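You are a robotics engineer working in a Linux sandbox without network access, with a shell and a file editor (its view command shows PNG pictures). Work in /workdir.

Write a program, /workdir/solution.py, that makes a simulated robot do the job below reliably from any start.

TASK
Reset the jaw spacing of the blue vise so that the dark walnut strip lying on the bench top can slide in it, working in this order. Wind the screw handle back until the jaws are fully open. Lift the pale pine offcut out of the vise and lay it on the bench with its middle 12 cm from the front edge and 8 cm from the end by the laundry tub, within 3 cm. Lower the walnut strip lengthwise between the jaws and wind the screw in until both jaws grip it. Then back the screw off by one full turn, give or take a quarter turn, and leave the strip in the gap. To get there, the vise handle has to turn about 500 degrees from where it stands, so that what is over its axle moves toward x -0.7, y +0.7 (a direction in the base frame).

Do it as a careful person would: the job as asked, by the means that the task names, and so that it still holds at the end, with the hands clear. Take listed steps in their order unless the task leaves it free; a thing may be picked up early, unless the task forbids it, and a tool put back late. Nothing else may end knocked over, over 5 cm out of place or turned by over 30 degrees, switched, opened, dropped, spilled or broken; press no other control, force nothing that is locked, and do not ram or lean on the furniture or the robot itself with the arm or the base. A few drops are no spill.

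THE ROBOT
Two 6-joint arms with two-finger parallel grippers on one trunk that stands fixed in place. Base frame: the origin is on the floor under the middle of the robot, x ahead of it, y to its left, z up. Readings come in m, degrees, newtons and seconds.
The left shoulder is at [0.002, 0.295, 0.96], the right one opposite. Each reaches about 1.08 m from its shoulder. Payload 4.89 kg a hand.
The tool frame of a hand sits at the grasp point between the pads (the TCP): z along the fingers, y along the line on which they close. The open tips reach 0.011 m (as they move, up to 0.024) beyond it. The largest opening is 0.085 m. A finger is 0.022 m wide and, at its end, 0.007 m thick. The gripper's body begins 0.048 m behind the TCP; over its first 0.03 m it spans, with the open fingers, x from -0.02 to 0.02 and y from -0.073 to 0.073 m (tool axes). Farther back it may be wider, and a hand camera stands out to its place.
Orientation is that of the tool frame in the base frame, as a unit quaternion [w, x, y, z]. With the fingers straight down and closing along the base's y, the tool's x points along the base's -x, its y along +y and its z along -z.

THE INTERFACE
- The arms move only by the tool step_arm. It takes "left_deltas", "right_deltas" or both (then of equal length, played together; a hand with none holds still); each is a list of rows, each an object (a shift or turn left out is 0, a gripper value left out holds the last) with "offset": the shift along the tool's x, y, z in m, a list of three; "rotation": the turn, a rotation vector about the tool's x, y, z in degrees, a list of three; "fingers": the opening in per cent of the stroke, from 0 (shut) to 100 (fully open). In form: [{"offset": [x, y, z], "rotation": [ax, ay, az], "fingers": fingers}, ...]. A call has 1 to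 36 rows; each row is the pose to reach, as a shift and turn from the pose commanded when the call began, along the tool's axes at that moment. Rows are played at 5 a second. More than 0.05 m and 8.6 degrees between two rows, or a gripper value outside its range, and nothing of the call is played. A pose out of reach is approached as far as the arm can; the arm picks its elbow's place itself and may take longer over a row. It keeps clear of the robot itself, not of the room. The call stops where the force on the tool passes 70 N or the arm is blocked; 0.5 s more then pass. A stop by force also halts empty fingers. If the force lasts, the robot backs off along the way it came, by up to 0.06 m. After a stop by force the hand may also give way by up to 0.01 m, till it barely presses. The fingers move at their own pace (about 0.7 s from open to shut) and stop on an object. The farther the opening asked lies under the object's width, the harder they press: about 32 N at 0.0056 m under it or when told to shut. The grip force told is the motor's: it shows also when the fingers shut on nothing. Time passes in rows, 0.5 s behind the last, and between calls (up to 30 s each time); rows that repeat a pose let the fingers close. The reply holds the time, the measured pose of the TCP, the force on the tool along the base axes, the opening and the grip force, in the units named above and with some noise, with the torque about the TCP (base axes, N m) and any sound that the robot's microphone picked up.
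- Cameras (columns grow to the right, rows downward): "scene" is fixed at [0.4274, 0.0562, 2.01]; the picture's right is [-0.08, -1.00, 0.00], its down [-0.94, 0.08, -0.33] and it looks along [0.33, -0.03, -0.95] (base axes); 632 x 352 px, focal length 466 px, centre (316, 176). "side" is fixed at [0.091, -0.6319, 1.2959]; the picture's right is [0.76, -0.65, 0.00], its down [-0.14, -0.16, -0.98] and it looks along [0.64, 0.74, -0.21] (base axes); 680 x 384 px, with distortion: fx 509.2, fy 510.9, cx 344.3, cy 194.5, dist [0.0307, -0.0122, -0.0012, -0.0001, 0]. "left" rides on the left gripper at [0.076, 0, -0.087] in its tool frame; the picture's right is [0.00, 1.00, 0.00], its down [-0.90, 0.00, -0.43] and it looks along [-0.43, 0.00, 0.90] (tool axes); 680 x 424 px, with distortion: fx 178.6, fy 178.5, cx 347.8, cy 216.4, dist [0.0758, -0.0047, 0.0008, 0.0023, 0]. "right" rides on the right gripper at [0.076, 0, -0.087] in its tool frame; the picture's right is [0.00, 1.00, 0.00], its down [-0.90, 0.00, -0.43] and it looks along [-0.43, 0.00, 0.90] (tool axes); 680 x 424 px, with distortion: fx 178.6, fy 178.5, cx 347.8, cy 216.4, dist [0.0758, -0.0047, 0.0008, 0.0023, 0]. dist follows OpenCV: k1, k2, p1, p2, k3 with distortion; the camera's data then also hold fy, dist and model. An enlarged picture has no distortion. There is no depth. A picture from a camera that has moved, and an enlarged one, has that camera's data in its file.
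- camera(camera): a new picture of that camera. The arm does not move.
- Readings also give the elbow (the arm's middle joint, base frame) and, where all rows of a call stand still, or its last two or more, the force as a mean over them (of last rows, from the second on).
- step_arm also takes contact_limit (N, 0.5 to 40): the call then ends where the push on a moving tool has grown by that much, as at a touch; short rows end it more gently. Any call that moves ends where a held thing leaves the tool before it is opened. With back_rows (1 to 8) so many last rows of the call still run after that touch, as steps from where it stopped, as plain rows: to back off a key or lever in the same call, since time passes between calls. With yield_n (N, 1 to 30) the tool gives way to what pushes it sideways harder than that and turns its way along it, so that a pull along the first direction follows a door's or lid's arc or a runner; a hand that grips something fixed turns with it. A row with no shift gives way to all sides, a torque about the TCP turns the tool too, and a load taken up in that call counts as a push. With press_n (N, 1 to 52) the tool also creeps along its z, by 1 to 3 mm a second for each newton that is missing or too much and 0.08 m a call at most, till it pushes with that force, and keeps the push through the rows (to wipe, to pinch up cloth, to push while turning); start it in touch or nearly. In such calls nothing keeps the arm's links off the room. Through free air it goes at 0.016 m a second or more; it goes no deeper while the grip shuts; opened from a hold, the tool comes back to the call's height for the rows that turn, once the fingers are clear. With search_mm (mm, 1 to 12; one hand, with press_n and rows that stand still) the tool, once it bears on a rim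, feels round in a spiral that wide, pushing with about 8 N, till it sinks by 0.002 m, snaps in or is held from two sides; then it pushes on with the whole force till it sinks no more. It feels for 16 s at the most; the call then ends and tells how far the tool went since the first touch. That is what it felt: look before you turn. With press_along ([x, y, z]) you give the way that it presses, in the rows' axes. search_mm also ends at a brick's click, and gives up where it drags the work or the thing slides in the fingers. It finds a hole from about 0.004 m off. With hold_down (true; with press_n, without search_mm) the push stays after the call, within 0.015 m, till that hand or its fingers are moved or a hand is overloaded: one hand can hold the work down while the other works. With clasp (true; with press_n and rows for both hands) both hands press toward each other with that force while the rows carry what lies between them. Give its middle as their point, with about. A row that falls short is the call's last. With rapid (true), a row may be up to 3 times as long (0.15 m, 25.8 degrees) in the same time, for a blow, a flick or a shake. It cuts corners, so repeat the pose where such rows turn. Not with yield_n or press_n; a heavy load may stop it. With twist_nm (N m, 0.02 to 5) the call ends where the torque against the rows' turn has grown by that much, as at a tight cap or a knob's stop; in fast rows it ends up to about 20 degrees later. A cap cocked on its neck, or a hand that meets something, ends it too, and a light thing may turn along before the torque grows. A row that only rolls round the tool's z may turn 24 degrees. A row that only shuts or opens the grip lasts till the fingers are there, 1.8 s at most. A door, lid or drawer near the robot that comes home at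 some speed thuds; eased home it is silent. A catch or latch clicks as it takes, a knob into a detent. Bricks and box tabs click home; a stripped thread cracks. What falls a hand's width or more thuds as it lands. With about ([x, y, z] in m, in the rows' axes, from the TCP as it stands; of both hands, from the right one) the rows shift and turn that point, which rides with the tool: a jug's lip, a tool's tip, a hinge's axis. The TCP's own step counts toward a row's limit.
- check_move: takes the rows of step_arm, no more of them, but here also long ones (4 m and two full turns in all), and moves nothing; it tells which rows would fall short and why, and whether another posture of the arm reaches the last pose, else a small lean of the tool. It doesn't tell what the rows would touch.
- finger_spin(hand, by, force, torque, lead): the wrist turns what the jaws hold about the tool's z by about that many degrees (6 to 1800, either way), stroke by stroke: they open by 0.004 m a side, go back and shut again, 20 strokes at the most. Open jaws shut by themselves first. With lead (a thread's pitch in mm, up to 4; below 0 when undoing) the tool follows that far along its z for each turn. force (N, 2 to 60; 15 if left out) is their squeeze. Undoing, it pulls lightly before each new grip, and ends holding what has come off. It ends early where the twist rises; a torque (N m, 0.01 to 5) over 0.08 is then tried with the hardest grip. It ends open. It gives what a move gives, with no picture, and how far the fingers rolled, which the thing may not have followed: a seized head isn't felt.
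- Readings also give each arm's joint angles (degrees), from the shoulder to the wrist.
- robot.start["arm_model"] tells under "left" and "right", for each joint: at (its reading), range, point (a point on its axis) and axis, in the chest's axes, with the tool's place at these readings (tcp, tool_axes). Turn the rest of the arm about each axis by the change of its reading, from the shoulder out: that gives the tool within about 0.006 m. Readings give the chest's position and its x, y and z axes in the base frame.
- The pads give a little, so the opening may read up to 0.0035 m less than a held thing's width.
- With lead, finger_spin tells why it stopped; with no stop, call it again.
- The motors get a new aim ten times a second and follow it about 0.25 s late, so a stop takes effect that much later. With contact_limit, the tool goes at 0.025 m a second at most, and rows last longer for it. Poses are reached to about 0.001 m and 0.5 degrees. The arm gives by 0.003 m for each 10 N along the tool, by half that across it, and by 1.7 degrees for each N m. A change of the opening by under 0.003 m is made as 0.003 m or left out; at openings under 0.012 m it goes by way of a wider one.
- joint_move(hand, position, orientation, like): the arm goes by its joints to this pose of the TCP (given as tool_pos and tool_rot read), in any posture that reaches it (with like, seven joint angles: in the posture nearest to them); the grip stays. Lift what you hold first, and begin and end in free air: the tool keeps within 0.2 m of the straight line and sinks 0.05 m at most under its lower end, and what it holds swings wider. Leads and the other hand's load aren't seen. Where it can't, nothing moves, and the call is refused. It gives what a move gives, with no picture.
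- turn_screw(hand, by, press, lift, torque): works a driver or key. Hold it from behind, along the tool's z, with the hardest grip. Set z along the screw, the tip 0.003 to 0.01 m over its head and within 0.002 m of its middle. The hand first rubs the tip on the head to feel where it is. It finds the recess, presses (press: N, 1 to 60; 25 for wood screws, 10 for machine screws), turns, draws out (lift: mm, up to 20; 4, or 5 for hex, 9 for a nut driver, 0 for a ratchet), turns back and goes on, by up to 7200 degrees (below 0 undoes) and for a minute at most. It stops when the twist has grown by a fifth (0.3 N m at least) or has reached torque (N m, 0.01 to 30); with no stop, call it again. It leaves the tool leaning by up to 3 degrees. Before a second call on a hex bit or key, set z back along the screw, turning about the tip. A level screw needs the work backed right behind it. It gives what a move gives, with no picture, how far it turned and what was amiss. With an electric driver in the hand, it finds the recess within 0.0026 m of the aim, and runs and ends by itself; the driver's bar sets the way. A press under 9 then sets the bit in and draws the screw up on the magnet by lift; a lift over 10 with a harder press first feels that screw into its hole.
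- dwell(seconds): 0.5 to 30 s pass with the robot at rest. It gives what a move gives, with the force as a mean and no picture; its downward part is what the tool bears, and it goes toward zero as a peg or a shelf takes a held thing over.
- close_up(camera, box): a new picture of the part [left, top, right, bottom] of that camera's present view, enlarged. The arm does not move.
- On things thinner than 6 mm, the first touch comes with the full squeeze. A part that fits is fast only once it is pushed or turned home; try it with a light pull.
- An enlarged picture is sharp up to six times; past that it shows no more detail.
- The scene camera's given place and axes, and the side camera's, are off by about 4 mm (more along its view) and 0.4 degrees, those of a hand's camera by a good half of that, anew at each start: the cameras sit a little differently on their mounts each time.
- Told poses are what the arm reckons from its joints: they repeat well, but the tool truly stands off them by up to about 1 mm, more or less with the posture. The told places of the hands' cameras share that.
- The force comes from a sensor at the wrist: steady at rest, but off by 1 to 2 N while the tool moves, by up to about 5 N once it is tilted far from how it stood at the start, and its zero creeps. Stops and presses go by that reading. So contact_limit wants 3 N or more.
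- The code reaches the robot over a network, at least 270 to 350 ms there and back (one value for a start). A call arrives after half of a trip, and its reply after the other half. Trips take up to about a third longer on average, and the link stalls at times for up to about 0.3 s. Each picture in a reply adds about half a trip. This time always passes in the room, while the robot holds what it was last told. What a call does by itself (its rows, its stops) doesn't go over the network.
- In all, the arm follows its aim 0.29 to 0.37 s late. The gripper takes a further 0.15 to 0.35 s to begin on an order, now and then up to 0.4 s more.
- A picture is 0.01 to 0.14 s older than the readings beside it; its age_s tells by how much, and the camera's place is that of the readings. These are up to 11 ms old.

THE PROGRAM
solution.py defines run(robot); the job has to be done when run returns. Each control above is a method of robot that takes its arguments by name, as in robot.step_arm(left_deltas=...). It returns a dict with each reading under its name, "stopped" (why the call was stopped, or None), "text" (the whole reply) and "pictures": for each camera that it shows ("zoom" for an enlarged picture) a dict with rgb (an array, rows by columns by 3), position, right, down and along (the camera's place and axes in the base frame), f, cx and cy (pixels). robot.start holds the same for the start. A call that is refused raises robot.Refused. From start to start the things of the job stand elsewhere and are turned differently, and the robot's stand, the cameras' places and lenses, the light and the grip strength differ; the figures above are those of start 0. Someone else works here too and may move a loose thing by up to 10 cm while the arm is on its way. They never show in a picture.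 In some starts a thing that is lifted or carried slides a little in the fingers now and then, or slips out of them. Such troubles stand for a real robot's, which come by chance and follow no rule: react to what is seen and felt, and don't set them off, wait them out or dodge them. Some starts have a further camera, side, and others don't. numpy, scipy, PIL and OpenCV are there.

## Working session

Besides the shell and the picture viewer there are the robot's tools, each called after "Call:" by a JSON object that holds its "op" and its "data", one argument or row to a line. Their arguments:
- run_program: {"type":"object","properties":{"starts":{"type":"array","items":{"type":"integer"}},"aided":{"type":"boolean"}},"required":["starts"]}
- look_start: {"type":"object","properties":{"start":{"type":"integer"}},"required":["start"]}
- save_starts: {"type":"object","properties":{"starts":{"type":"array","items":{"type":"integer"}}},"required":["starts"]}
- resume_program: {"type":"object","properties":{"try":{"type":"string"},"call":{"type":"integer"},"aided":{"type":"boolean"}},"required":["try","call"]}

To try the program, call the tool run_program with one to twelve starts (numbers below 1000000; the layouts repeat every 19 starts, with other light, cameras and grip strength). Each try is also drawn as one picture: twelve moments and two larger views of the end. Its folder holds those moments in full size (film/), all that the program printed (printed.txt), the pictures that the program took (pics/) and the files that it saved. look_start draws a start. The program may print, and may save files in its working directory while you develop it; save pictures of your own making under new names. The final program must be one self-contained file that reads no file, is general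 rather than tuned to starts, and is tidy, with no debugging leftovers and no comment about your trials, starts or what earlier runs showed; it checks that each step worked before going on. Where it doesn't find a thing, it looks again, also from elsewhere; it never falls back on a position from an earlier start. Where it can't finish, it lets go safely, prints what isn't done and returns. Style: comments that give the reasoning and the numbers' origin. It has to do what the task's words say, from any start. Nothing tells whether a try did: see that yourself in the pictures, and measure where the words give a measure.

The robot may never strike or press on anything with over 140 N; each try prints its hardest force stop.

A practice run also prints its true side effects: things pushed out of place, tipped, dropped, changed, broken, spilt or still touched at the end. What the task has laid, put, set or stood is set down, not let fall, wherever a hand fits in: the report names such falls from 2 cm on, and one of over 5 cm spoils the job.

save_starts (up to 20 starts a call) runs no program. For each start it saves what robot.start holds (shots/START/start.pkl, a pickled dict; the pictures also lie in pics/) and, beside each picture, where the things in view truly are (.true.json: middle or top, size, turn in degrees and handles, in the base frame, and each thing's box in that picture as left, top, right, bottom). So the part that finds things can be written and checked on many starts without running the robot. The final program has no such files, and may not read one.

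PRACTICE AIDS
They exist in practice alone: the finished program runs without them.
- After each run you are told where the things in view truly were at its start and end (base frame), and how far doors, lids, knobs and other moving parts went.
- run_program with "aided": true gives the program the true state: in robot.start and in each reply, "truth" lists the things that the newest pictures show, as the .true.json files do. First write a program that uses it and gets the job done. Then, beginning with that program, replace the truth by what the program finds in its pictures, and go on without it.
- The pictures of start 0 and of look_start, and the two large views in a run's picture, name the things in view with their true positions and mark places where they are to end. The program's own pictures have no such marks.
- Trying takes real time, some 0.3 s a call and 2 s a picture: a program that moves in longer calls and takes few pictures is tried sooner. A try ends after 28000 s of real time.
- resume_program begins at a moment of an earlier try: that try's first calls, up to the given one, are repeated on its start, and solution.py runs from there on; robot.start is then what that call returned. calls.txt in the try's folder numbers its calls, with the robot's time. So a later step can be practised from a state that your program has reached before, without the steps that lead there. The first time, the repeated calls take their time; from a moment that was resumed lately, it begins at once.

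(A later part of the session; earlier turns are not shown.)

Call:
{"op": "run_program", "data": {
  "starts": [16,17,18,1,2,4,10],
  "aided": true
}}

```text
start 16: the program ran to its end; ended at 405 s after 156 calls; force stops 0; side effects: none; picture: runs/023_start16/film.png
truly, at the start (base frame, m): vise handle middle [0.813, -0.161, 0.96], turned to 499.8 degrees (shut 0.0, open 2820.0); pine offcut middle [0.887, -0.103, 1.03], turned 135.0 degrees; machine bench front top [1.86, -0.969, 0.9], turned 135.0 degrees; walnut offcut middle [1.009, 0.122, 0.919], turned 135.0 degrees; vise jaws top [0.884, -0.106, 1.0], turned -45.0 degrees
truly, at the end (base frame, m): vise handle middle [0.817, -0.171, 0.985], turned to 265.2 degrees (shut 0.0, open 2820.0); pine offcut middle [0.828, 0.079, 0.93], turned 75.0 degrees; machine bench front top [1.86, -0.969, 0.9], turned 135.0 degrees; walnut offcut middle [0.875, -0.1, 1.019], turned 135.0 degrees; vise jaws top [0.884, -0.106, 1.0], turned -45.0 degrees
truly, parts that move: vise handle turns from 0 (shut) to 2820 (open) degrees: 499.8 at the start, -0 to 624.4 on the way, 265.2 at the end; vise jaw slides from 0 (shut) to 47 (open) mm: 8.3 at the start, -0 to 10.4 on the way, 4.4 at the end; third adjustable wrench jaw slides from 0 (shut) to 27 (open) mm: 0 at the start, 0 to 0 on the way, 0 at the end; second caliper slider slides from 0 (shut) to 130 (open) mm: -0 at the start, -0 to -0 on the way, -0 at the end; air filter fan turns from 0 (shut) to 360 (open) degrees: -0 at the start, -0 to -0 on the way, -0 at the end
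0.068 -0.040 h-60.3 p-0.0) ERR [ -1.3  -0.1  -1.4] [ -0.0  -0.0  -0.2] tilt 0 [[0, -0.04, 0.69], [0, 0.06, 0.0], [0, 0.11, 0.0], [90, -0.051, 0.32], [90, 0.049, 0.0], [90, 0.099, 0.0]] 1.3s
   [13] find walnut (-0.074 0.228 -0.051 h0.2 p-0.0) ERR [ -1.0   2.0  -1.4] [  0.0  -0.0   0.2] tilt 0 [[0, -0.051, 0.9]] 0.5s
== seat_walnut
   [14] find pine (-0.171 0.068 -0.040 h-60.3 p-0.0) ERR [ -1.0  -0.0  -1.4] [ -0.0  -0.0  -0.3] tilt 0 [[0, -0.04, 0.67], [0, 0.06, 0.0], [0, 0.11, 0.0], [90, -0.051, 0.34], [90, 0.049, 0.0], [90, 0.099, 0.0]] 1.3s
   [14] find walnut (-0.074 0.228 -0.051 h0.3 p-0.0) ERR [ -0.9   2.1  -1.4] [  0.0  -0.0   0.3] tilt 0 [[0, -0.051, 0.94]] 0.5s
   [15] find walnut (-0.074 0.226 -0.051 h0.1 p-0.0) ERR [ -1.0   0.6  -1.4] [  0.0  -0.0   0.2] tilt 0 [[0, -0.051, 0.91]] 0.5s
   [16] find walnut (-0.074 0.227 -0.051 h-0.0 p0.0) ERR [ -1.2   0.9  -1.4] [  0.0   0.0   0.0] tilt 0 [[0, -0.051, 0.93]] 0.6s
 pick walnut True width 0.0379 grip [-72.0   0.2  10.0] [-177.2  -0.0 -31.2]
   [17] slip walnut [0. 0.] (-0.114 0.205 0.158 h0.2 p0.3) ERR [ -0.3   0.7  -1.2] [ -0.1   0.3   0.2] tilt 0 [["slip", 0.71, 0.71, 22]] 1.2s
   [18] slip walnut [0. 0.] (-0.013 -0.025 0.145 h-0.2 p-0.4) ERR [ -1.1   0.2  -1.5] [  0.0  -0.4   0.8] tilt 0 [["slip", 0.94, 0.94, 21]] 1.2s
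 carry (-0.012 -0.025 0.049 h0.0 p-0.0) 2.6s
 lower True [  0.1   0.6   0.2] [  0.0  -0.6   0.4]
 put True
   [19] find pine (-0.171 0.068 -0.040 h-60.3 p-0.0) ERR [ -1.2  -0.0  -1.4] [  0.0  -0.0  -0.3] tilt 0 [[0, -0.04, 0.7], [0, 0.06, 0.0], [0, 0.11, 0.0], [90, -0.051, 0.32], [90, 0.049, 0.0], [90, 0.099, 0.0]] 1.3s
   [19] find walnut (-0.012 -0.024 0.049 h0.1 p0.0) ERR [ -1.1   1.1  -1.4] [ -0.0   0.0   0.1] tilt 0 [[0, 0.049, 0.88]] 0.5s
== clamp
 take True width 0.0168 force [ 2.  -0.8 -6.1]
   stop right stopped in row 4 (right hand): the force on the tool changed by as much as was asked; the commanded pose now lies on the row's line, as far along as the tool got
   blocked? True -264.5
 wind blocked uvz 0.7002 0.5740 0.9686 h 0.02 gap 38.9 ang -264.5
== back_off
 take True width 0.0164 force [ 1.8 -1.3 -6.2]
 wind there uvz 0.7002 0.5740 0.9686 h 0.02 gap 44.8 ang 95.0
 knob True 95.0
== review
== stand_down
   [23] find pine (-0.170 0.067 -0.040 h-60.2 p-0.0) ERR [  0.6   0.4  -1.4] [  0.0  -0.0  -0.2] tilt 0 [[0, -0.04, 0.98]] 0.7s
   [23] find walnut (-0.011 -0.026 0.049 h0.4 p0.0) ERR [ -0.3  -0.0  -1.4] [  0.0   0.0   0.4] tilt 0 [[0, 0.049, 0.9]] 0.5s
== stand_down

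start 17: the program ran to its end; ended at 408 s after 158 calls; force stops 0; side effects: none; picture: runs/023_start17/film.png
truly, at the start (base frame, m): vise handle middle [0.813, -0.161, 0.96], turned to 499.8 degrees (shut 0.0, open 2820.0); pine offcut middle [0.887, -0.103, 1.03], turned 135.0 degrees; machine bench front top [1.86, -0.969, 0.9], turned 135.0 degrees; walnut offcut middle [1.034, 0.188, 0.919], turned 171.0 degrees
truly, at the end (base frame, m): vise handle middle [0.817, -0.171, 0.985], turned to 265.1 degrees (shut 0.0, open 2820.0); pine offcut middle [0.83, 0.076, 0.93], turned 75.0 degrees; machine bench front top [1.86, -0.969, 0.9], turned 135.0 degrees; walnut offcut middle [0.875, -0.1, 1.019], turned 135.0 degrees; vise jaws top [0.884, -0.106, 1.0], turned -45.0 degrees
truly, parts that move: vise handle turns from 0 (shut) to 2820 (open) degrees: 499.8 at the start, -0 to 624.7 on the way, 265.1 at the end; vise jaw slides from 0 (shut) to 47 (open) mm: 8.3 at the start, -0 to 10.4 on the way, 4.4 at the end; second caliper slider slides from 0 (shut) to 130 (open) mm: -0 at the start, -0 to -0 on the way, -0 at the end; third adjustable wrench jaw slides from 0 (shut) to 27 (open) mm: 0 at the start, 0 to 0 on the way, 0 at the end; air filter fan turns from 0 (shut) to 360 (open) degrees: -0 at the start, -0 to -0 on the way, -0 at the end
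67 -0.040 h-60.4 p-0.0) ERR [  1.3   0.3  -0.8] [ -0.0  -0.0  -0.3] tilt 0 [[0, -0.04, 0.69], [0, 0.06, 0.0], [0, 0.11, 0.0], [90, -0.051, 0.32], [90, 0.049, 0.0], [90, 0.099, 0.0]] 1.6s
   [13] find walnut (-0.101 0.290 -0.051 h35.5 p0.0) ERR [ -0.8  -1.2  -0.8] [  0.0   0.0  -0.3] tilt 0 [[0, -0.051, 0.91]] 0.6s
== seat_walnut
   [14] find pine (-0.166 0.067 -0.040 h-60.4 p-0.0) ERR [  1.3   0.3  -0.8] [ -0.0  -0.0  -0.3] tilt 0 [[0, -0.04, 0.69], [0, 0.06, 0.0], [0, 0.11, 0.0], [90, -0.051, 0.32], [90, 0.049, 0.0], [90, 0.099, 0.0]] 1.5s
   [14] find walnut (-0.101 0.290 -0.051 h35.4 p0.0) ERR [ -0.9  -1.2  -0.8] [  0.0   0.0  -0.4] tilt 0 [[0, -0.051, 0.92]] 0.5s
   [15] find walnut (-0.100 0.292 -0.051 h36.0 p0.0) ERR [  1.0   0.1  -0.8] [  0.0   0.0   0.2] tilt 0 [[0, -0.051, 0.94]] 0.5s
   [16] find walnut (-0.100 0.292 -0.051 h36.0 p0.0) ERR [  1.2   0.3  -0.8] [  0.0   0.0   0.2] tilt 0 [[0, -0.051, 0.83]] 0.5s
 pick walnut True width 0.0380 grip [-72.0  -0.8  10.0] [  0.9 160.0   0.2]
   [17] slip walnut [0. 0.] (-0.123 0.278 0.144 h36.1 p0.1) ERR [ -0.7   1.2  -0.2] [ -0.2   0.1   0.2] tilt 0 [["slip", 0.93, 0.93, 19]] 0.9s
   [18] slip walnut None (-0.012 -0.025 0.144 h-0.1 p-0.3) ERR [ -0.5   1.1  -0.4] [ -0.1  -0.3   0.1] tilt 0 [["slip", 0.45, 0.45, 44]] 1.8s
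 carry (-0.012 -0.024 0.049 h0.0 p-0.0) 2.8s
 lower True [ -0.3   0.1   0.1] [ -0.1  -0.4  -0.1]
 put True
   [19] find pine (-0.166 0.067 -0.040 h-60.4 p-0.0) ERR [  1.3   0.1  -0.8] [ -0.0  -0.0  -0.2] tilt 0 [[0, -0.04, 0.68], [0, 0.06, 0.0], [0, 0.11, 0.0], [90, -0.051, 0.53], [90, 0.049, 0.0], [90, 0.099, 0.0]] 1.5s
   [19] find walnut (-0.010 -0.025 0.049 h0.2 p-0.0) ERR [  0.9   0.0  -0.8] [ -0.0  -0.0   0.4] tilt 0 [[0, 0.049, 0.84]] 0.5s
== clamp
 take True width 0.0168 force [-5.5 -2.2  3.4]
   stop right stopped in row 4 (right hand): the force on the tool changed by as much as was asked; the commanded pose now lies on the row's line, as far along as the tool got
   blocked? True -264.3
 wind blocked uvz 0.7000 0.5734 0.9692 h 0.18 gap 38.3 ang -264.3
== back_off
 take True width 0.0164 force [-5.1 -0.6  2.4]
 wind there uvz 0.7000 0.5734 0.9692 h 0.18 gap 44.3 ang 95.3
 knob True 95.3
== review
== stand_down
   [23] find pine (-0.165 0.068 -0.040 h-60.8 p-0.0) ERR [  0.1   1.5  -0.8] [  0.0  -0.0  -0.6] tilt 0 [[0, -0.04, 0.96]] 0.7s
   [23] find walnut (-0.011 -0.025 0.049 h-0.7 p-0.0) ERR [  0.1   0.3  -0.8] [  0.0  -0.0  -0.5] tilt 0 [[0, 0.049, 0.91]] 0.4s
== stand_down

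start 18: the program ran to its end; ended at 393 s after 158 calls; force stops 0; side effects: none; picture: runs/023_start18/film.png
truly, at the start (base frame, m): vise handle middle [0.813, -0.161, 0.96], turned to 499.8 degrees (shut 0.0, open 2820.0); pine offcut middle [0.887, -0.103, 1.03], turned 135.0 degrees; machine bench front top [1.86, -0.969, 0.9], turned 135.0 degrees; walnut offcut middle [1.015, 0.117, 0.919], turned 131.0 degrees
truly, at the end (base frame, m): vise handle middle [0.817, -0.171, 0.985], turned to 265.0 degrees (shut 0.0, open 2820.0); pine offcut middle [0.831, 0.08, 0.93], turned 75.0 degrees; machine bench front top [1.86, -0.969, 0.9], turned 135.0 degrees; walnut offcut middle [0.883, -0.107, 1.019], turned 135.0 degrees; vise jaws top [0.884, -0.106, 1.0], turned -45.0 degrees
truly, parts that move: vise handle turns from 0 (shut) to 2820 (open) degrees: 499.8 at the start, -0 to 624.8 on the way, 265 at the end; vise jaw slides from 0 (shut) to 47 (open) mm: 8.3 at the start, -0 to 10.4 on the way, 4.4 at the end; second caliper slider slides from 0 (shut) to 130 (open) mm: -0 at the start, -0 to -0 on the way, -0 at the end; third adjustable wrench jaw slides from 0 (shut) to 27 (open) mm: 0 at the start, 0 to 0 on the way, 0 at the end; air filter fan turns from 0 (shut) to 360 (open) degrees: -0 at the start, -0 to -0 on the way, -0 at the end
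left stopped in row 14 (left hand): the force on the tool changed by as much as was asked; the commanded pose now lies on the row's line, as far along as the tool got
 lower True [  0.0  -0.3   0.2] [ -0.0  -0.0   0.0]
 put True
   [13] find pine (-0.168 0.071 -0.040 h-60.3 p-0.0) ERR [ -0.7   1.1   0.0] [ -0.0  -0.0  -0.3] tilt 0 [[0, -0.04, 0.71]] 0.8s
   [13] find walnut (-0.064 0.229 -0.051 h-3.9 p-0.0) ERR [  0.3   3.6   0.0] [  0.0  -0.0   0.1] tilt 0 [[0, -0.051, 0.93]] 0.6s
== seat_walnut
   [14] find pine (-0.168 0.071 -0.040 h-60.3 p-0.0) ERR [ -1.1   1.2   0.0] [  0.0  -0.0  -0.4] tilt 0 [[0, -0.04, 0.74]] 0.7s
   [14] find walnut (-0.064 0.230 -0.051 h-4.0 p-0.0) ERR [  0.3   3.7   0.0] [  0.0  -0.0  -0.0] tilt 0 [[0, -0.051, 0.92]] 0.5s
   [15] find walnut (-0.065 0.227 -0.051 h-4.2 p-0.0) ERR [ -0.4   1.5   0.0] [  0.0  -0.0  -0.2] tilt 0 [[0, -0.051, 0.94]] 0.6s
   [16] find walnut (-0.065 0.227 -0.051 h-4.1 p-0.0) ERR [ -0.5   1.5   0.0] [  0.0  -0.0  -0.1] tilt 0 [[0, -0.051, 0.98]] 0.5s
 pick walnut True width 0.0380 grip [-86.0   2.0  10.0] [-177.1  -0.3 -31.2]
   [17] slip walnut [0. 0.] (-0.108 0.201 0.158 h-4.1 p0.3) ERR [  0.5   0.7   0.0] [ -0.1   0.3  -0.2] tilt 0 [["slip", 0.95, 0.95, 26]] 1.3s
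   [18] slip walnut [0. 0.] (0.000 -0.025 0.144 h-0.2 p0.1) ERR [  0.5   0.2   0.2] [ -0.1   0.1  -0.3] tilt 0 [["slip", 0.95, 0.95, 20]] 1.2s
 carry (-0.000 -0.024 0.049 h-0.0 p-0.0) 2.6s
 lower True [  0.4   0.7   0.4] [ -0.0  -0.9   0.4]
 put True
   [19] find pine (-0.168 0.071 -0.040 h-60.2 p-0.0) ERR [ -0.8   1.1   0.0] [  0.0  -0.0  -0.3] tilt 0 [[0, -0.04, 0.74]] 0.7s
   [19] find walnut (0.001 -0.023 0.049 h-0.6 p0.0) ERR [  0.5   1.8   0.0] [ -0.0   0.0  -0.6] tilt 0 [[0, 0.049, 0.75]] 0.5s
== clamp
 take True width 0.0168 force [ 2.5  0.5 -2. ]
   stop right stopped in row 4 (right hand): the force on the tool changed by as much as was asked; the commanded pose now lies on the row's line, as far along as the tool got
   blocked? True -264.2
 wind blocked uvz 0.6998 0.5746 0.9700 h -0.05 gap 38.6 ang -264.2
== back_off
 take True width 0.0164 force [-0.6  2.3 -2.2]
 wind there uvz 0.6998 0.5746 0.9700 h -0.05 gap 44.6 ang 95.7
 knob True 95.7
== review
== stand_down
   [23] find pine (-0.169 0.070 -0.040 h-60.4 p-0.0) ERR [ -0.3   0.5   0.0] [  0.0  -0.0  -0.4] tilt 0 [[0, -0.04, 0.97]] 0.9s
   [23] find walnut (0.000 -0.025 0.049 h0.2 p-0.0) ERR [ -0.3   0.7   0.0] [  0.0  -0.0   0.1] tilt 0 [[0, 0.049, 0.95]] 0.5s
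== stand_down

start 1: the program ran to its end; ended at 386 s after 158 calls; force stops 0; side effects: none; picture: runs/023_start1/film.png
truly, at the start (base frame, m): vise handle middle [0.813, -0.161, 0.96], turned to 499.8 degrees (shut 0.0, open 2820.0); pine offcut middle [0.887, -0.103, 1.03], turned 135.0 degrees; machine bench front top [1.86, -0.969, 0.9], turned 135.0 degrees; walnut offcut middle [1.059, 0.185, 0.919], turned 10.0 degrees
truly, at the end (base frame, m): vise handle middle [0.817, -0.171, 0.985], turned to 264.5 degrees (shut 0.0, open 2820.0); pine offcut middle [0.83, 0.078, 0.93], turned 75.0 degrees; machine bench front top [1.86, -0.969, 0.9], turned 135.0 degrees; walnut offcut middle [0.883, -0.107, 1.019], turned -45.0 degrees; vise jaws top [0.884, -0.106, 1.0], turned -45.0 degrees
truly, parts that move: vise handle turns from 0 (shut) to 2820 (open) degrees: 499.8 at the start, -0 to 624.3 on the way, 264.5 at the end; vise jaw slides from 0 (shut) to 47 (open) mm: 8.3 at the start, 0 to 10.4 on the way, 4.4 at the end; second caliper slider slides from 0 (shut) to 130 (open) mm: -0 at the start, -0 to -0 on the way, -0 at the end; third adjustable wrench jaw slides from 0 (shut) to 27 (open) mm: 0 at the start, 0 to 0 on the way, 0 at the end; air filter fan turns from 0 (shut) to 360 (open) degrees: -0 at the start, -0 to -0 on the way, -0 at the end
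.068 -0.040 h-60.3 p-0.0) ERR [  1.7   0.4  -1.6] [  0.0  -0.0  -0.2] tilt 0 [[0, -0.04, 0.72]] 0.6s
   [13] find walnut (-0.081 0.306 -0.051 h54.8 p0.0) ERR [  0.5  -1.8  -1.6] [  0.0   0.0  -0.1] tilt 0 [[0, -0.051, 0.93]] 0.5s
== seat_walnut
   [14] find pine (-0.168 0.068 -0.040 h-60.3 p-0.0) ERR [  1.7   0.6  -1.6] [  0.0  -0.0  -0.2] tilt 0 [[0, -0.04, 0.68], [0, 0.06, 0.0], [0, 0.11, 0.0], [90, -0.051, 0.55], [90, 0.049, 0.0], [90, 0.099, 0.0]] 1.3s
   [14] find walnut (-0.081 0.306 -0.051 h54.9 p0.0) ERR [  0.7  -1.9  -1.6] [  0.0   0.0  -0.1] tilt 0 [[0, -0.051, 0.93]] 0.5s
   [15] find walnut (-0.082 0.307 -0.051 h54.7 p-0.0) ERR [  0.5  -1.4  -1.6] [  0.0  -0.0  -0.2] tilt 0 [[0, -0.051, 0.92]] 0.5s
   [16] find walnut (-0.081 0.307 -0.051 h54.8 p-0.0) ERR [  1.2  -1.4  -1.6] [  0.0  -0.0  -0.2] tilt 0 [[0, -0.051, 0.87]] 0.5s
 pick walnut True width 0.0380 grip [-86.0  -1.0  10.0] [ -0.5 160.0   0.1]
   [17] slip walnut [0. 0.] (-0.126 0.280 0.143 h54.5 p0.2) ERR [  1.2  -1.2  -1.4] [ -0.0   0.2  -0.5] tilt 0 [["slip", 0.88, 0.88, 9]] 0.5s
   [18] slip walnut [0. 0.] (0.001 -0.023 0.144 h0.3 p-0.1) ERR [  0.9  -0.5   1.6] [ -0.0  -0.1   0.4] tilt 2 [["slip", 0.76, 0.76, 15]] 0.7s
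 carry (-0.000 -0.025 0.049 h0.0 p-0.0) 1.3s
   stop left stopped in row 20 (left hand): the force on the tool changed by as much as was asked; the commanded pose now lies on the row's line, as far along as the tool got
 lower True [  0.3  -0.4   8.9] [ -0.0   0.1   0.0]
 put True
   [19] find pine (-0.169 0.069 -0.040 h-60.3 p-0.0) ERR [  1.4   0.5  -1.6] [  0.0  -0.0  -0.2] tilt 0 [[0, -0.04, 0.71]] 0.6s
   [19] find walnut (-0.000 -0.025 0.049 h0.3 p0.0) ERR [  1.4  -0.8  -1.6] [ -0.0   0.0   0.3] tilt 0 [[0, 0.049, 0.82]] 0.5s
== clamp
 take True width 0.0168 force [ 0.  -3.4  1.1]
   stop right stopped in row 4 (right hand): the force on the tool changed by as much as was asked; the commanded pose now lies on the row's line, as far along as the tool got
   blocked? True -264.0
 wind blocked uvz 0.7016 0.5727 0.9684 h 0.06 gap 38.8 ang -264.0
== back_off
 take True width 0.0164 force [-0.6 -2.5  1.2]
 wind there uvz 0.7016 0.5727 0.9684 h 0.06 gap 44.8 ang 95.8
 knob True 95.8
== review
== stand_down
   [23] find pine (-0.169 0.069 -0.040 h-60.3 p0.0) ERR [  1.1   0.7  -1.6] [  0.0   0.0  -0.3] tilt 0 [[0, -0.04, 0.96]] 0.6s
   [23] find walnut (0.000 -0.026 0.049 h-0.6 p-0.0) ERR [  1.9  -1.7  -1.6] [  0.0  -0.0  -0.5] tilt 0 [[0, 0.049, 0.96]] 0.5s
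== stand_down

start 2: the program ran to its end; ended at 396 s after 159 calls; force stops 0; side effects: none; picture: runs/023_start2/film.png
truly, at the start (base frame, m): vise handle middle [0.813, -0.161, 0.96], turned to 499.8 degrees (shut 0.0, open 2820.0); pine offcut middle [0.887, -0.103, 1.03], turned 135.0 degrees; machine bench front top [1.86, -0.969, 0.9], turned 135.0 degrees; walnut offcut middle [1.027, 0.104, 0.919], turned 135.0 degrees
truly, at the end (base frame, m): vise handle middle [0.817, -0.171, 0.985], turned to 265.5 degrees (shut 0.0, open 2820.0); pine offcut middle [0.827, 0.077, 0.93], turned 75.0 degrees; machine bench front top [1.86, -0.969, 0.9], turned 135.0 degrees; walnut offcut middle [0.884, -0.109, 1.019], turned 135.0 degrees; vise jaws top [0.884, -0.106, 1.0], turned -45.0 degrees
truly, parts that move: vise handle turns from 0 (shut) to 2820 (open) degrees: 499.8 at the start, -0 to 624.7 on the way, 265.5 at the end; vise jaw slides from 0 (shut) to 47 (open) mm: 8.3 at the start, -0 to 10.4 on the way, 4.4 at the end; third adjustable wrench jaw slides from 0 (shut) to 27 (open) mm: 0 at the start, 0 to 0 on the way, 0 at the end; second caliper slider slides from 0 (shut) to 130 (open) mm: -0 at the start, -0 to -0 on the way, -0 at the end; air filter fan turns from 0 (shut) to 360 (open) degrees: -0 at the start, -0 to -0 on the way, -0 at the end
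top left stopped in row 12 (left hand): the force on the tool changed by as much as was asked; the commanded pose now lies on the row's line, as far along as the tool got
 lower True [  0.3  -0.3   1.1] [  0.2  -0.3  -0.1]
 put True
   [13] find pine (-0.171 0.066 -0.040 h-60.4 p-0.0) ERR [  1.2  -1.2  -1.4] [ -0.0  -0.0  -0.5] tilt 0 [[0, -0.04, 0.96]] 0.7s
   [13] find walnut (-0.048 0.228 -0.051 h0.1 p-0.0) ERR [ -0.2  -0.3  -1.4] [  0.0  -0.0  -0.1] tilt 0 [[0, -0.051, 0.94]] 0.5s
== seat_walnut
   [14] find pine (-0.171 0.066 -0.040 h-60.4 p-0.0) ERR [  1.0  -1.3  -1.4] [ -0.0  -0.0  -0.5] tilt 0 [[0, -0.04, 0.96]] 0.6s
   [14] find walnut (-0.048 0.228 -0.051 h0.1 p-0.0) ERR [ -0.2  -0.3  -1.4] [  0.0  -0.0  -0.0] tilt 0 [[0, -0.051, 0.94]] 0.6s
   [15] find walnut (-0.047 0.226 -0.051 h0.3 p-0.0) ERR [  1.2  -1.8  -1.4] [  0.0  -0.0   0.2] tilt 0 [[0, -0.051, 0.98]] 0.5s
   [16] find walnut (-0.048 0.226 -0.051 h0.4 p-0.0) ERR [  0.4  -1.8  -1.4] [ -0.0  -0.0   0.3] tilt 0 [[0, -0.051, 0.96]] 0.6s
 pick walnut True width 0.0381 grip [-86.0   2.4  10.0] [177.1  -0.8  31.2]
   [17] slip walnut [0. 0.] (-0.096 0.201 0.157 h0.7 p0.3) ERR [ -0.8  -1.6  -1.3] [  0.1   0.3  -0.5] tilt 0 [["slip", 0.81, 0.81, 15]] 1.1s
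   [18] slip walnut [0. 0.] (-0.001 -0.026 0.146 h-0.5 p-0.4) ERR [ -1.0  -1.7  -1.5] [ -0.3  -0.4  -0.6] tilt 1 [["slip", 0.98, 0.98, 15]] 1.1s
 carry (-0.000 -0.025 0.049 h0.0 p-0.0) 2.3s
 lower True [  0.7   0.7  -0.2] [  0.0  -0.4   0.1]
 put True
   [19] find pine (-0.171 0.065 -0.040 h-60.4 p-0.0) ERR [  1.6  -1.6  -1.4] [ -0.0  -0.0  -0.5] tilt 0 [[0, -0.04, 0.93]] 0.7s
   [19] find walnut (0.002 -0.025 0.049 h0.7 p-0.0) ERR [  0.3  -2.6  -1.4] [  0.0  -0.0   0.5] tilt 0 [[0, 0.049, 0.87]] 0.5s
== clamp
 take True width 0.0168 force [-6.3  2.9 -3.4]
   stop right stopped in row 4 (right hand): the force on the tool changed by as much as was asked; the commanded pose now lies on the row's line, as far along as the tool got
   blocked? True -264.8
 wind blocked uvz 0.7002 0.5715 0.9686 h -0.14 gap 38.9 ang -264.8
== back_off
 take True width 0.0163 force [-5.7  2.4 -5. ]
 wind there uvz 0.7002 0.5715 0.9686 h -0.14 gap 44.9 ang 94.3
 knob True 94.3
== review
== stand_down
   [23] find pine (-0.169 0.065 -0.040 h-60.5 p-0.0) ERR [  2.3   0.2  -1.4] [  0.0  -0.0  -0.6] tilt 0 [[0, -0.04, 0.97]] 0.7s
   [23] find walnut (0.001 -0.025 0.049 h-0.2 p-0.0) ERR [ -0.9  -1.5  -1.4] [  0.0  -0.0  -0.4] tilt 0 [[0, 0.049, 0.92]] 0.5s
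== stand_down

start 4: the program ran to its end; ended at 224 s after 76 calls; force stops 0; side effects: none; picture: runs/023_start4/film.png
truly, at the start (base frame, m): vise handle middle [0.813, -0.161, 0.96], turned to 499.8 degrees (shut 0.0, open 2820.0); pine offcut middle [0.887, -0.103, 1.03], turned 135.0 degrees; machine bench front top [1.86, -0.969, 0.9], turned 135.0 degrees; walnut offcut middle [1.084, 0.166, 0.919], turned -113.0 degrees
truly, at the end (base frame, m): vise handle middle [0.826, -0.186, 0.97], turned to 0.0 degrees (shut 0.0, open 2820.0); pine offcut middle [0.828, 0.079, 0.93], turned 75.0 degrees; machine bench front top [1.86, -0.969, 0.9], turned 135.0 degrees; walnut offcut middle [1.084, 0.166, 0.919], turned -113.0 degrees; vise jaws top [0.884, -0.106, 1.0], turned -45.0 degrees
truly, parts that move: vise handle turns from 0 (shut) to 2820 (open) degrees: 499.8 at the start, -0 to 499.8 on the way, 0 at the end; vise jaw slides from 0 (shut) to 47 (open) mm: 8.3 at the start, 0 to 8.3 on the way, 0 at the end; third adjustable wrench jaw slides from 0 (shut) to 27 (open) mm: 0 at the start, 0 to 0 on the way, 0 at the end; second caliper slider slides from 0 (shut) to 130 (open) mm: -0 at the start, -0 to -0 on the way, -0 at the end; air filter fan turns from 0 (shut) to 360 (open) degrees: -0 at the start, -0 to -0 on the way, -0 at the end
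 ang -139.8 [[-1.2, -0.7, -1.7], [0.9, 0.4, 1.1], [1.1, 1.4, -3.6]] 0.9s
 bench True -0.052 -0.249 [0.011, 0.003, 0.0]
   [7] find walnut (-0.048 0.311 -0.051 h-68.6 p-0.0) ERR [  1.0   2.4  -1.3] [  0.0  -0.0  -0.5] tilt 0 [[0, -0.051, 0.91]] 0.6s
 clutter 3
== open_vise
 take True width 0.0165 force [-6.7  2.3 -0.1]
   stop right stopped in row 8 (right hand): the force on the tool changed by as much as was asked; the commanded pose now lies on the row's line, as far along as the tool got
   blocked? True 360.9
 wind blocked uvz 0.7007 0.5729 0.9687 h 0.13 gap 49.3 ang 360.9
== lay_pine
   [8] find pine (0.001 -0.028 0.060 h-0.3 p0.0) ERR [  1.8  -1.4  -1.3] [ -0.0   0.0  -0.1] tilt 0 [[0, 0.06, 0.89]] 0.8s
   [8] find walnut (-0.049 0.312 -0.051 h-68.5 p-0.0) ERR [ -0.5   2.3  -1.3] [  0.0  -0.0  -0.4] tilt 0 [[0, -0.051, 0.9]] 0.7s
   [9] find pine (0.001 -0.028 0.060 h-0.0 p-0.0) ERR [  1.3  -0.7  -1.3] [  0.0  -0.0   0.1] tilt 0 [[0, 0.06, 0.97]] 0.8s
   [10] find pine (0.000 -0.029 0.060 h-0.4 p-0.0) ERR [  1.2  -1.6  -1.3] [  0.0  -0.0  -0.2] tilt 0 [[0, 0.06, 0.83]] 0.8s
 pick pine True width 0.0380 grip [-90.0  -3.8   8.0] [  0.3 165.0   0.1]
   [11] slip pine [0. 0.] (-0.019 -0.029 0.159 h-0.0 p0.2) ERR [  0.7  -0.1  -1.6] [  0.1   0.2   0.1] tilt 0 [["slip", 0.67, 0.67, 55]] 2.7s
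   [12] slip pine [0. 0.] (-0.168 0.069 0.025 h-60.3 p-0.1) ERR [  1.1   0.1  -2.2] [  0.3  -0.1  -0.2] tilt 0 [["slip", 0.78, 0.78, 22]] 1.1s
 carry (-0.169 0.068 -0.040 h-60.0 p-0.0) 4.3s
   stop left stopped in row 14 (left hand): the force on the tool changed by as much as was asked; the commanded pose now lies on the row's line, as far along as the tool got
 lower True [  0.3  -0.4  -0.1] [  0.0   0.0   0.2]
 put True
   [13] find pine (-0.169 0.068 -0.040 h-60.1 p0.0) ERR [  1.6   1.2  -1.3] [  0.0   0.0   0.0] tilt 0 [[0, -0.04, 0.73]] 0.8s
   [13] find walnut (-0.049 0.312 -0.051 h-68.6 p-0.0) ERR [ -0.4   2.4  -1.3] [  0.0  -0.0  -0.4] tilt 0 [[0, -0.051, 0.91]] 0.6s
== seat_walnut
   [14] find pine (-0.169 0.068 -0.040 h-60.1 p-0.0) ERR [  1.5   1.1  -1.3] [ -0.0  -0.0   0.1] tilt 0 [[0, -0.04, 0.71]] 0.8s
   [14] find walnut (-0.049 0.313 -0.051 h-68.5 p-0.0) ERR [ -0.7   2.2  -1.3] [  0.0  -0.0  -0.4] tilt 0 [[0, -0.051, 0.9]] 0.7s
Stopped: the hand finds no way to take the walnut strip to its place. Not done: lower the walnut strip between the jaws; grip the strip with the jaws; back the screw off by one turn; see that all is still in place.
== stand_down

start 10: the program ran to its end; ended at 515 s after 197 calls; force stops 0; side effects: none; picture: runs/023_start10/film.png
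truly, at the start (base frame, m): vise handle middle [0.813, -0.161, 0.96], turned to 499.8 degrees (shut 0.0, open 2820.0); pine offcut middle [0.887, -0.103, 1.03], turned 135.0 degrees; machine bench front top [1.86, -0.969, 0.9], turned 135.0 degrees; walnut offcut middle [1.081, 0.197, 0.919], turned 18.0 degrees
truly, at the end (base frame, m): vise handle middle [0.817, -0.171, 0.985], turned to 265.3 degrees (shut 0.0, open 2820.0); pine offcut middle [0.826, 0.077, 0.93], turned 75.0 degrees; machine bench front top [1.86, -0.969, 0.9], turned 135.0 degrees; walnut offcut middle [0.883, -0.107, 1.019], turned -45.0 degrees; vise jaws top [0.884, -0.106, 1.0], turned -45.0 degrees
truly, parts that move: vise handle turns from 0 (shut) to 2820 (open) degrees: 499.8 at the start, -0 to 624.7 on the way, 265.3 at the end; vise jaw slides from 0 (shut) to 47 (open) mm: 8.3 at the start, -0 to 10.4 on the way, 4.4 at the end; second caliper slider slides from 0 (shut) to 130 (open) mm: -0 at the start, -0 to -0 on the way, -0 at the end; third adjustable wrench jaw slides from 0 (shut) to 27 (open) mm: 0 at the start, 0 to 0 on the way, 0 at the end; air filter fan turns from 0 (shut) to 360 (open) degrees: -0 at the start, -0 to -0 on the way, -0 at the end; air filter speed dial turns from 0 (shut) to 120 (open) degrees: -0 at the start, -0 to -0 on the way, -0 at the end
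0  -0.0] tilt 0 [[0, -0.051, 0.92]] 0.7s
   [22] find walnut (-0.146 0.290 -0.051 h60.6 p-0.0) ERR [  0.7  -0.5  -1.8] [  0.0  -0.0   0.4] tilt 0 [[0, -0.051, 0.95]] 0.7s
   [23] find walnut (-0.146 0.290 -0.051 h60.5 p-0.0) ERR [  0.7  -0.4  -1.8] [  0.0  -0.0   0.3] tilt 0 [[0, -0.051, 0.93]] 0.6s
 pick walnut True width 0.0380 grip [-86.0   0.7  10.0] [  0.3 160.0  -0.5]
   stop left stopped in row 7 (left hand): the held thing left the tool; the commanded pose is now the measured one
 put False
   [24] find pine (-0.171 0.065 -0.040 h-60.5 p-0.0) ERR [  0.8  -0.0  -1.8] [ -0.0  -0.0  -0.8] tilt 0 [[0, -0.04, 0.96]] 0.7s
   [24] find walnut (-0.152 0.287 -0.051 h59.4 p-0.0) ERR [  0.6   0.3  -1.8] [  0.0  -0.0  -0.8] tilt 0 [[0, -0.051, 0.94]] 0.6s
   [25] find walnut (-0.151 0.287 -0.051 h59.6 p-0.0) ERR [  0.5  -0.7  -1.8] [  0.0  -0.0  -0.6] tilt 0 [[0, -0.051, 0.94]] 0.7s
   [26] find walnut (-0.151 0.287 -0.051 h59.5 p-0.0) ERR [  1.1  -0.4  -1.8] [  0.0  -0.0  -0.7] tilt 0 [[0, -0.051, 0.94]] 0.7s
 pick walnut True width 0.0380 grip [-86.0   0.6  10.0] [  0.0 160.0  -0.2]
   [27] slip walnut [0. 0.] (-0.151 0.288 0.143 h59.5 p0.2) ERR [  0.3  -0.6  -1.7] [  0.0   0.2   0.2] tilt 0 [["slip", 0.95, 0.95, 9]] 0.5s
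   [28] slip walnut [0. 0.] (-0.000 -0.024 0.144 h0.4 p-0.1) ERR [  1.3  -1.0  -1.8] [ -0.3  -0.1   0.2] tilt 0 [["slip", 0.93, 0.93, 12]] 0.5s
 carry (-0.000 -0.025 0.049 h0.0 p-0.0) 1.1s
 lower True [  0.7   0.4   0.3] [  0.1  -0.6  -0.1]
 put True
   [29] find pine (-0.171 0.065 -0.040 h-60.6 p-0.0) ERR [  1.0  -0.1  -1.8] [ -0.0  -0.0  -0.8] tilt 0 [[0, -0.04, 0.96]] 0.8s
   [29] find walnut (-0.001 -0.025 0.049 h0.4 p-0.0) ERR [ -0.4  -1.4  -1.8] [ -0.0  -0.0   0.2] tilt 0 [[0, 0.049, 0.91]] 0.6s
== clamp
 take True width 0.0168 force [-2.3  2.2 -3.2]
   stop right stopped in row 4 (right hand): the force on the tool changed by as much as was asked; the commanded pose now lies on the row's line, as far along as the tool got
   blocked? True -265.1
 wind blocked uvz 0.7005 0.5721 0.9682 h -0.22 gap 38.8 ang -265.1
== back_off
 take True width 0.0168 force [-1.4  3.1 -2.3]
 wind there uvz 0.7005 0.5721 0.9682 h -0.22 gap 44.8 ang 93.9
 knob True 93.9
== review
== stand_down
   [33] find pine (-0.169 0.064 -0.040 h-60.2 p0.0) ERR [  2.3   1.1  -1.8] [  0.0   0.0  -0.4] tilt 0 [[0, -0.04, 0.97]] 0.8s
   [33] find walnut (0.002 -0.025 0.049 h0.1 p-0.0) ERR [  2.4  -1.4  -1.8] [  0.0  -0.0  -0.1] tilt 0 [[0, 0.049, 0.93]] 0.7s
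== stand_down
```

```bash
cd /workdir; cat runs/023_start10/printed.txt | cut -c1-200; cat dev/rl.py; ls runs/023_start4 runs/023_start4/pics
```

```text
== survey
 find_vise True [[0.74, 0.75, 0.77, 0.78, 0.79]] 2.4s
 measure 4 0.46 uvz 0.7000 0.5731 0.9659 h 0.06 gap 42.1 ang 1.9 [[0.0, 0.0, 0.0], [0.0, 0.0, 0.0], [0.0, 0.0, 0.0]] 0.4s
 knob True -142.1
 measure 8 0.76 uvz 0.7004 0.5721 0.9682 h -0.16 gap 40.9 ang -140.1 [[-1.1, 4.0, 3.6], [1.1, -0.7, 0.8], [-0.4, 1.8, -3.2]] 0.7s
 knob True -140.1
 measure 8 0.77 uvz 0.7005 0.5721 0.9682 h -0.22 gap 40.9 ang -140.1 [[-1.0, 3.8, 3.4], [1.2, -0.7, 0.7], [-0.4, 1.7, -3.0]] 0.9s
 bench True -0.054 -0.250 [-0.021, -0.007, 0.0]
   [7] find walnut (-0.075 0.332 -0.051 h63.0 p0.0) ERR [  1.6  -0.7  -1.8] [ -0.0   0.0  -0.2] tilt 0 [[0, -0.051, 0.95]] 0.6s
 clutter 3
== open_vise
 take True width 0.0168 force [-2.4  3.3 -2.9]
   stop right stopped in row 8 (right hand): the force on the tool changed by as much as was asked; the commanded pose now lies on the row's line, as far along as the tool got
   blocked? True 361.7
 wind blocked uvz 0.7005 0.5721 0.9682 h -0.22 gap 49.3 ang 361.7
== lay_pine
   [8] find pine (-0.000 -0.028 0.060 h-0.5 p0.0) ERR [ -0.1  -1.3  -1.8] [ -0.0   0.0  -0.7] tilt 0 [[0, 0.06, 0.91]] 0.8s
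   [8] find walnut (-0.075 0.332 -0.051 h63.2 p0.0) ERR [  1.2  -0.9  -1.8] [  0.0   0.0  -0.1] tilt 0 [[0, -0.051, 0.94]] 0.7s
   [9] find pine (0.001 -0.028 0.060 h0.0 p-0.0) ERR [  1.5  -2.0  -1.8] [  0.0  -0.0  -0.2] tilt 0 [[0, 0.06, 0.97]] 0.8s
   [10] find pine (0.001 -0.028 0.060 h0.1 p-0.0) ERR [  0.9  -1.3  -1.8] [  0.0  -0.0  -0.1] tilt 0 [[0, 0.06, 0.93]] 0.8s
 pick pine True width 0.0380 grip [-90.0  -1.8   8.0] [  0.6 165.0   0.2]
   [11] slip pine [0. 0.] (-0.019 -0.030 0.164 h0.0 p0.4) ERR [ -0.3   0.3  -2.2] [ -0.1   0.4   0.8] tilt 0 [["slip", 0.79, 0.79, 48]] 2.4s
   [12] slip pine [0. 0.] (-0.169 0.067 0.016 h-60.0 p-0.1) ERR [  0.5   0.2  -2.0] [  0.2  -0.1  -0.2] tilt 0 [["slip", 0.71, 0.71, 20]] 1.1s
 carry (-0.170 0.066 -0.040 h-60.0 p-0.0) 3.9s
   stop left stopped in row 12 (left hand): the force on the tool changed by as much as was asked; the commanded pose now lies on the row's line, as far along as the tool got
 lower True [  0.0  -0.2   0.3] [  0.2  -0.1   0.0]
 put True
   [13] find pine (-0.170 0.065 -0.040 h-60.6 p-0.0) ERR [  1.1   0.1  -1.8] [ -0.0  -0.0  -0.8] tilt 0 [[0, -0.04, 0.95]] 0.8s
   [13] find walnut (-0.075 0.332 -0.051 h63.0 p0.0) ERR [  0.9  -1.2  -1.8] [  0.0   0.0  -0.2] tilt 0 [[0, -0.051, 0.94]] 0.7s
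== seat_walnut
   [14] find pine (-0.170 0.065 -0.040 h-60.5 p-0.0) ERR [  1.0   0.1  -1.8] [ -0.0  -0.0  -0.8] tilt 0 [[0, -0.04, 0.96]] 0.7s
   [14] find walnut (-0.075 0.332 -0.051 h63.0 p0.0) ERR [  1.1  -1.1  -1.8] [  0.0   0.0  -0.2] tilt 0 [[0, -0.051, 0.94]] 0.6s
   [15] find walnut (-0.075 0.332 -0.051 h63.1 p-0.0) ERR [  1.6  -0.8  -1.8] [  0.0  -0.0  -0.1] tilt 0 [[0, -0.051, 0.95]] 0.7s
   [16] find walnut (-0.075 0.332 -0.051 h63.1 p-0.0) ERR [  1.4  -0.7  -1.8] [  0.0  -0.0  -0.1] tilt 0 [[0, -0.051, 0.92]] 0.7s
 pick walnut True width 0.0380 grip [-80.0  -0.4  10.0] [ -0.5 155.0   0.2]
   stop left stopped in row 7 (left hand): the held thing left the tool; the commanded pose is now the measured one
 put False
   [17] find pine (-0.171 0.065 -0.040 h-60.6 p-0.0) ERR [  0.9  -0.0  -1.8] [ -0.0  -0.0  -0.8] tilt 0 [[0, -0.04, 0.96]] 0.8s
   [17] find walnut (-0.094 0.320 -0.051 h60.5 p0.0) ERR [  1.5  -0.9  -1.8] [  0.0   0.0   0.3] tilt 0 [[0, -0.051, 0.94]] 0.6s
   [18] find walnut (-0.094 0.320 -0.051 h60.6 p-0.0) ERR [  1.0  -1.0  -1.8] [  0.0  -0.0   0.4] tilt 0 [[0, -0.051, 0.96]] 0.7s
   [19] find walnut (-0.094 0.320 -0.051 h60.5 p-0.0) ERR [  1.5  -0.8  -1.8] [  0.0  -0.0   0.3] tilt 0 [[0, -0.051, 0.89]] 0.7s
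 pick walnut True width 0.0380 grip [-86.0  -0.1  10.0] [ -0.0 160.0   0.3]
   [20] slip walnut [0. 5.] (-0.142 0.291 0.136 h60.4 p5.2) ERR [ -0.6  -1.0  -2.9] [ -0.2   5.2   0.2] tilt 5 [["slip", 0.63, 0.76, 13]] 0.6s
   stop left stopped in row 4 (left hand): the held thing left the tool; the commanded pose is now the measured one
 put False
   [21] find pine (-0.171 0.065 -0.040 h-60.6 p-0.0) ERR [  0.8   0.0  -1.8] [ -0.0  -0.0  -0.8] tilt 0 [[0, -0.04, 0.96]] 0.8s
   [21] find walnut (-0.146 0.290 -0.051 h60.2 p-0.0) ERR [  0.9  -0.1  -1.8] [  0.0  -0.0  -0.0] tilt 0 [[0, -0.051, 0.92]] 0.7s
   [22] find walnut (-0.146 0.290 -0.051 h60.6 p-0.0) ERR [  0.7  -0.5  -1.8] [  0.0  -0.0   0.4] tilt 0 [[0, -0.051, 0.95]] 0.7s
   [23] find walnut (-0.146 0.290 -0.051 h60.5 p-0.0) ERR [  0.7  -0.4  -1.8] [  0.0  -0.0   0.3] tilt 0 [[0, -0.051, 0.93]] 0.6s
 pick walnut True width 0.0380 grip [-86.0   0.7  10.0] [  0.3 160.0  -0.5]
   stop left stopped in row 7 (left hand): the held thing left the tool; the commanded pose is now the measured one
 put False
   [24] find pine (-0.171 0.065 -0.040 h-60.5 p-0.0) ERR [  0.8  -0.0  -1.8] [ -0.0  -0.0  -0.8] tilt 0 [[0, -0.04, 0.96]] 0.7s
   [24] find walnut (-0.152 0.287 -0.051 h59.4 p-0.0) ERR [  0.6   0.3  -1.8] [  0.0  -0.0  -0.8] tilt 0 [[0, -0.051, 0.94]] 0.6s
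   [25] find walnut (-0.151 0.287 -0.051 h59.6 p-0.0) ERR [  0.5  -0.7  -1.8] [  0.0  -0.0  -0.6] tilt 0 [[0, -0.051, 0.94]] 0.7s
   [26] find walnut (-0.151 0.287 -0.051 h59.5 p-0.0) ERR [  1.1  -0.4  -1.8] [  0.0  -0.0  -0.7] tilt 0 [[0, -0.051, 0.94]] 0.7s
 pick walnut True width 0.0380 grip [-86.0   0.6  10.0] [  0.0 160.0  -0.2]
   [27] slip walnut [0. 0.] (-0.151 0.288 0.143 h59.5 p0.2) ERR [  0.3  -0.6  -1.7] [  0.0   0.2   0.2] tilt 0 [["slip", 0.95, 0.95, 9]] 0.5s
   [28] slip walnut [0. 0.] (-0.000 -0.024 0.144 h0.4 p-0.1) ERR [  1.3  -1.0  -1.8] [ -0.3  -0.1   0.2] tilt 0 [["slip", 0.93, 0.93, 12]] 0.5s
 carry (-0.000 -0.025 0.049 h0.0 p-0.0) 1.1s
 lower True [  0.7   0.4   0.3] [  0.1  -0.6  -0.1]
 put True
   [29] find pine (-0.171 0.065 -0.040 h-60.6 p-0.0) ERR [  1.0  -0.1  -1.8] [ -0.0  -0.0  -0.8] tilt 0 [[0, -0.04, 0.96]] 0.8s
   [29] find walnut (-0.001 -0.025 0.049 h0.4 p-0.0) ERR [ -0.4  -1.4  -1.8] [ -0.0  -0.0   0.2] tilt 0 [[0, 0.049, 0.91]] 0.6s
== clamp
 take True width 0.0168 force [-2.3  2.2 -3.2]
   stop right stopped in row 4 (right hand): the force on the tool changed by as much as was asked; the commanded pose now lies on the row's line, as far along as the tool got
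   blocked? True -265.1
 wind blocked uvz 0.7005 0.5721 0.9682 h -0.22 gap 38.8 ang -265.1
== back_off
 take True width 0.0168 force [-1.4  3.1 -2.3]
 wind there uvz 0.7005 0.5721 0.9682 h -0.22 gap 44.8 ang 93.9
 knob True 93.9
== review
== stand_down
   [33] find pine (-0.169 0.064 -0.040 h-60.2 p0.0) ERR [  2.3   1.1  -1.8] [  0.0   0.0  -0.4] tilt 0 [[0, -0.04, 0.97]] 0.8s
   [33] find walnut (0.002 -0.025 0.049 h0.1 p-0.0) ERR [  2.4  -1.4  -1.8] [  0.0  -0.0  -0.1] tilt 0 [[0, 0.049, 0.93]] 0.7s
== stand_down
exec(open('/workdir/dev/vis.py').read())
import copy
def restore(run,L,i):
    s=int(run.split('start')[1]); st=pickle.load(open(f'shots/{s%19}/start.pkl','rb'))
    eyes,pine,wal=mkeyes(st); S=pickle.loads(L[i]['state'])
    if S['vise']:
        eyes.vise=Vise(None); eyes.vise.__dict__.update(S['vise'])
    for k,(m,c) in S['cams'].items(): eyes.cameras[k].mount,eyes.cameras[k].cast=m,c
    for b,(p,sz) in zip((pine,wal),S['blocks']): b.pose,b.size=p,sz
    v=mkview(L[i],eyes.cameras)
    if eyes.vise: eyes.balance(v)
    return eyes,pine,wal,v,S['held']
def masks(w,name):
    c=(w.colour(name)*255).astype(np.uint8); return np.dstack([c,c,(255-w.free*255).astype(np.uint8)])
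def tpose(x): return shift(x['centre'])@turn(Z,x['yaw'])
runs/023_start4:
calls.txt
film
film.png
pics
printed.txt
solution.py
views.pkl

runs/023_start4/pics:
000_left.json
000_left.png
000_right.json
000_right.png
000_scene.json
000_scene.png
000_side.json
000_side.png
001_scene.json
001_scene.png
004_left.json
004_left.png
007_left.json
007_left.png
009_left.json
009_left.png
015_right.json
015_right.png
019_right.json
019_right.png
022_right.json
022_right.png
026_left.json
026_left.png
068_left.json
068_left.png
072_left.json
072_left.png
074_left.json
074_left.png
079_left.json
079_left.png
084_left.json
084_left.png
095_left.json
095_left.png
097_left.json
097_left.png
```

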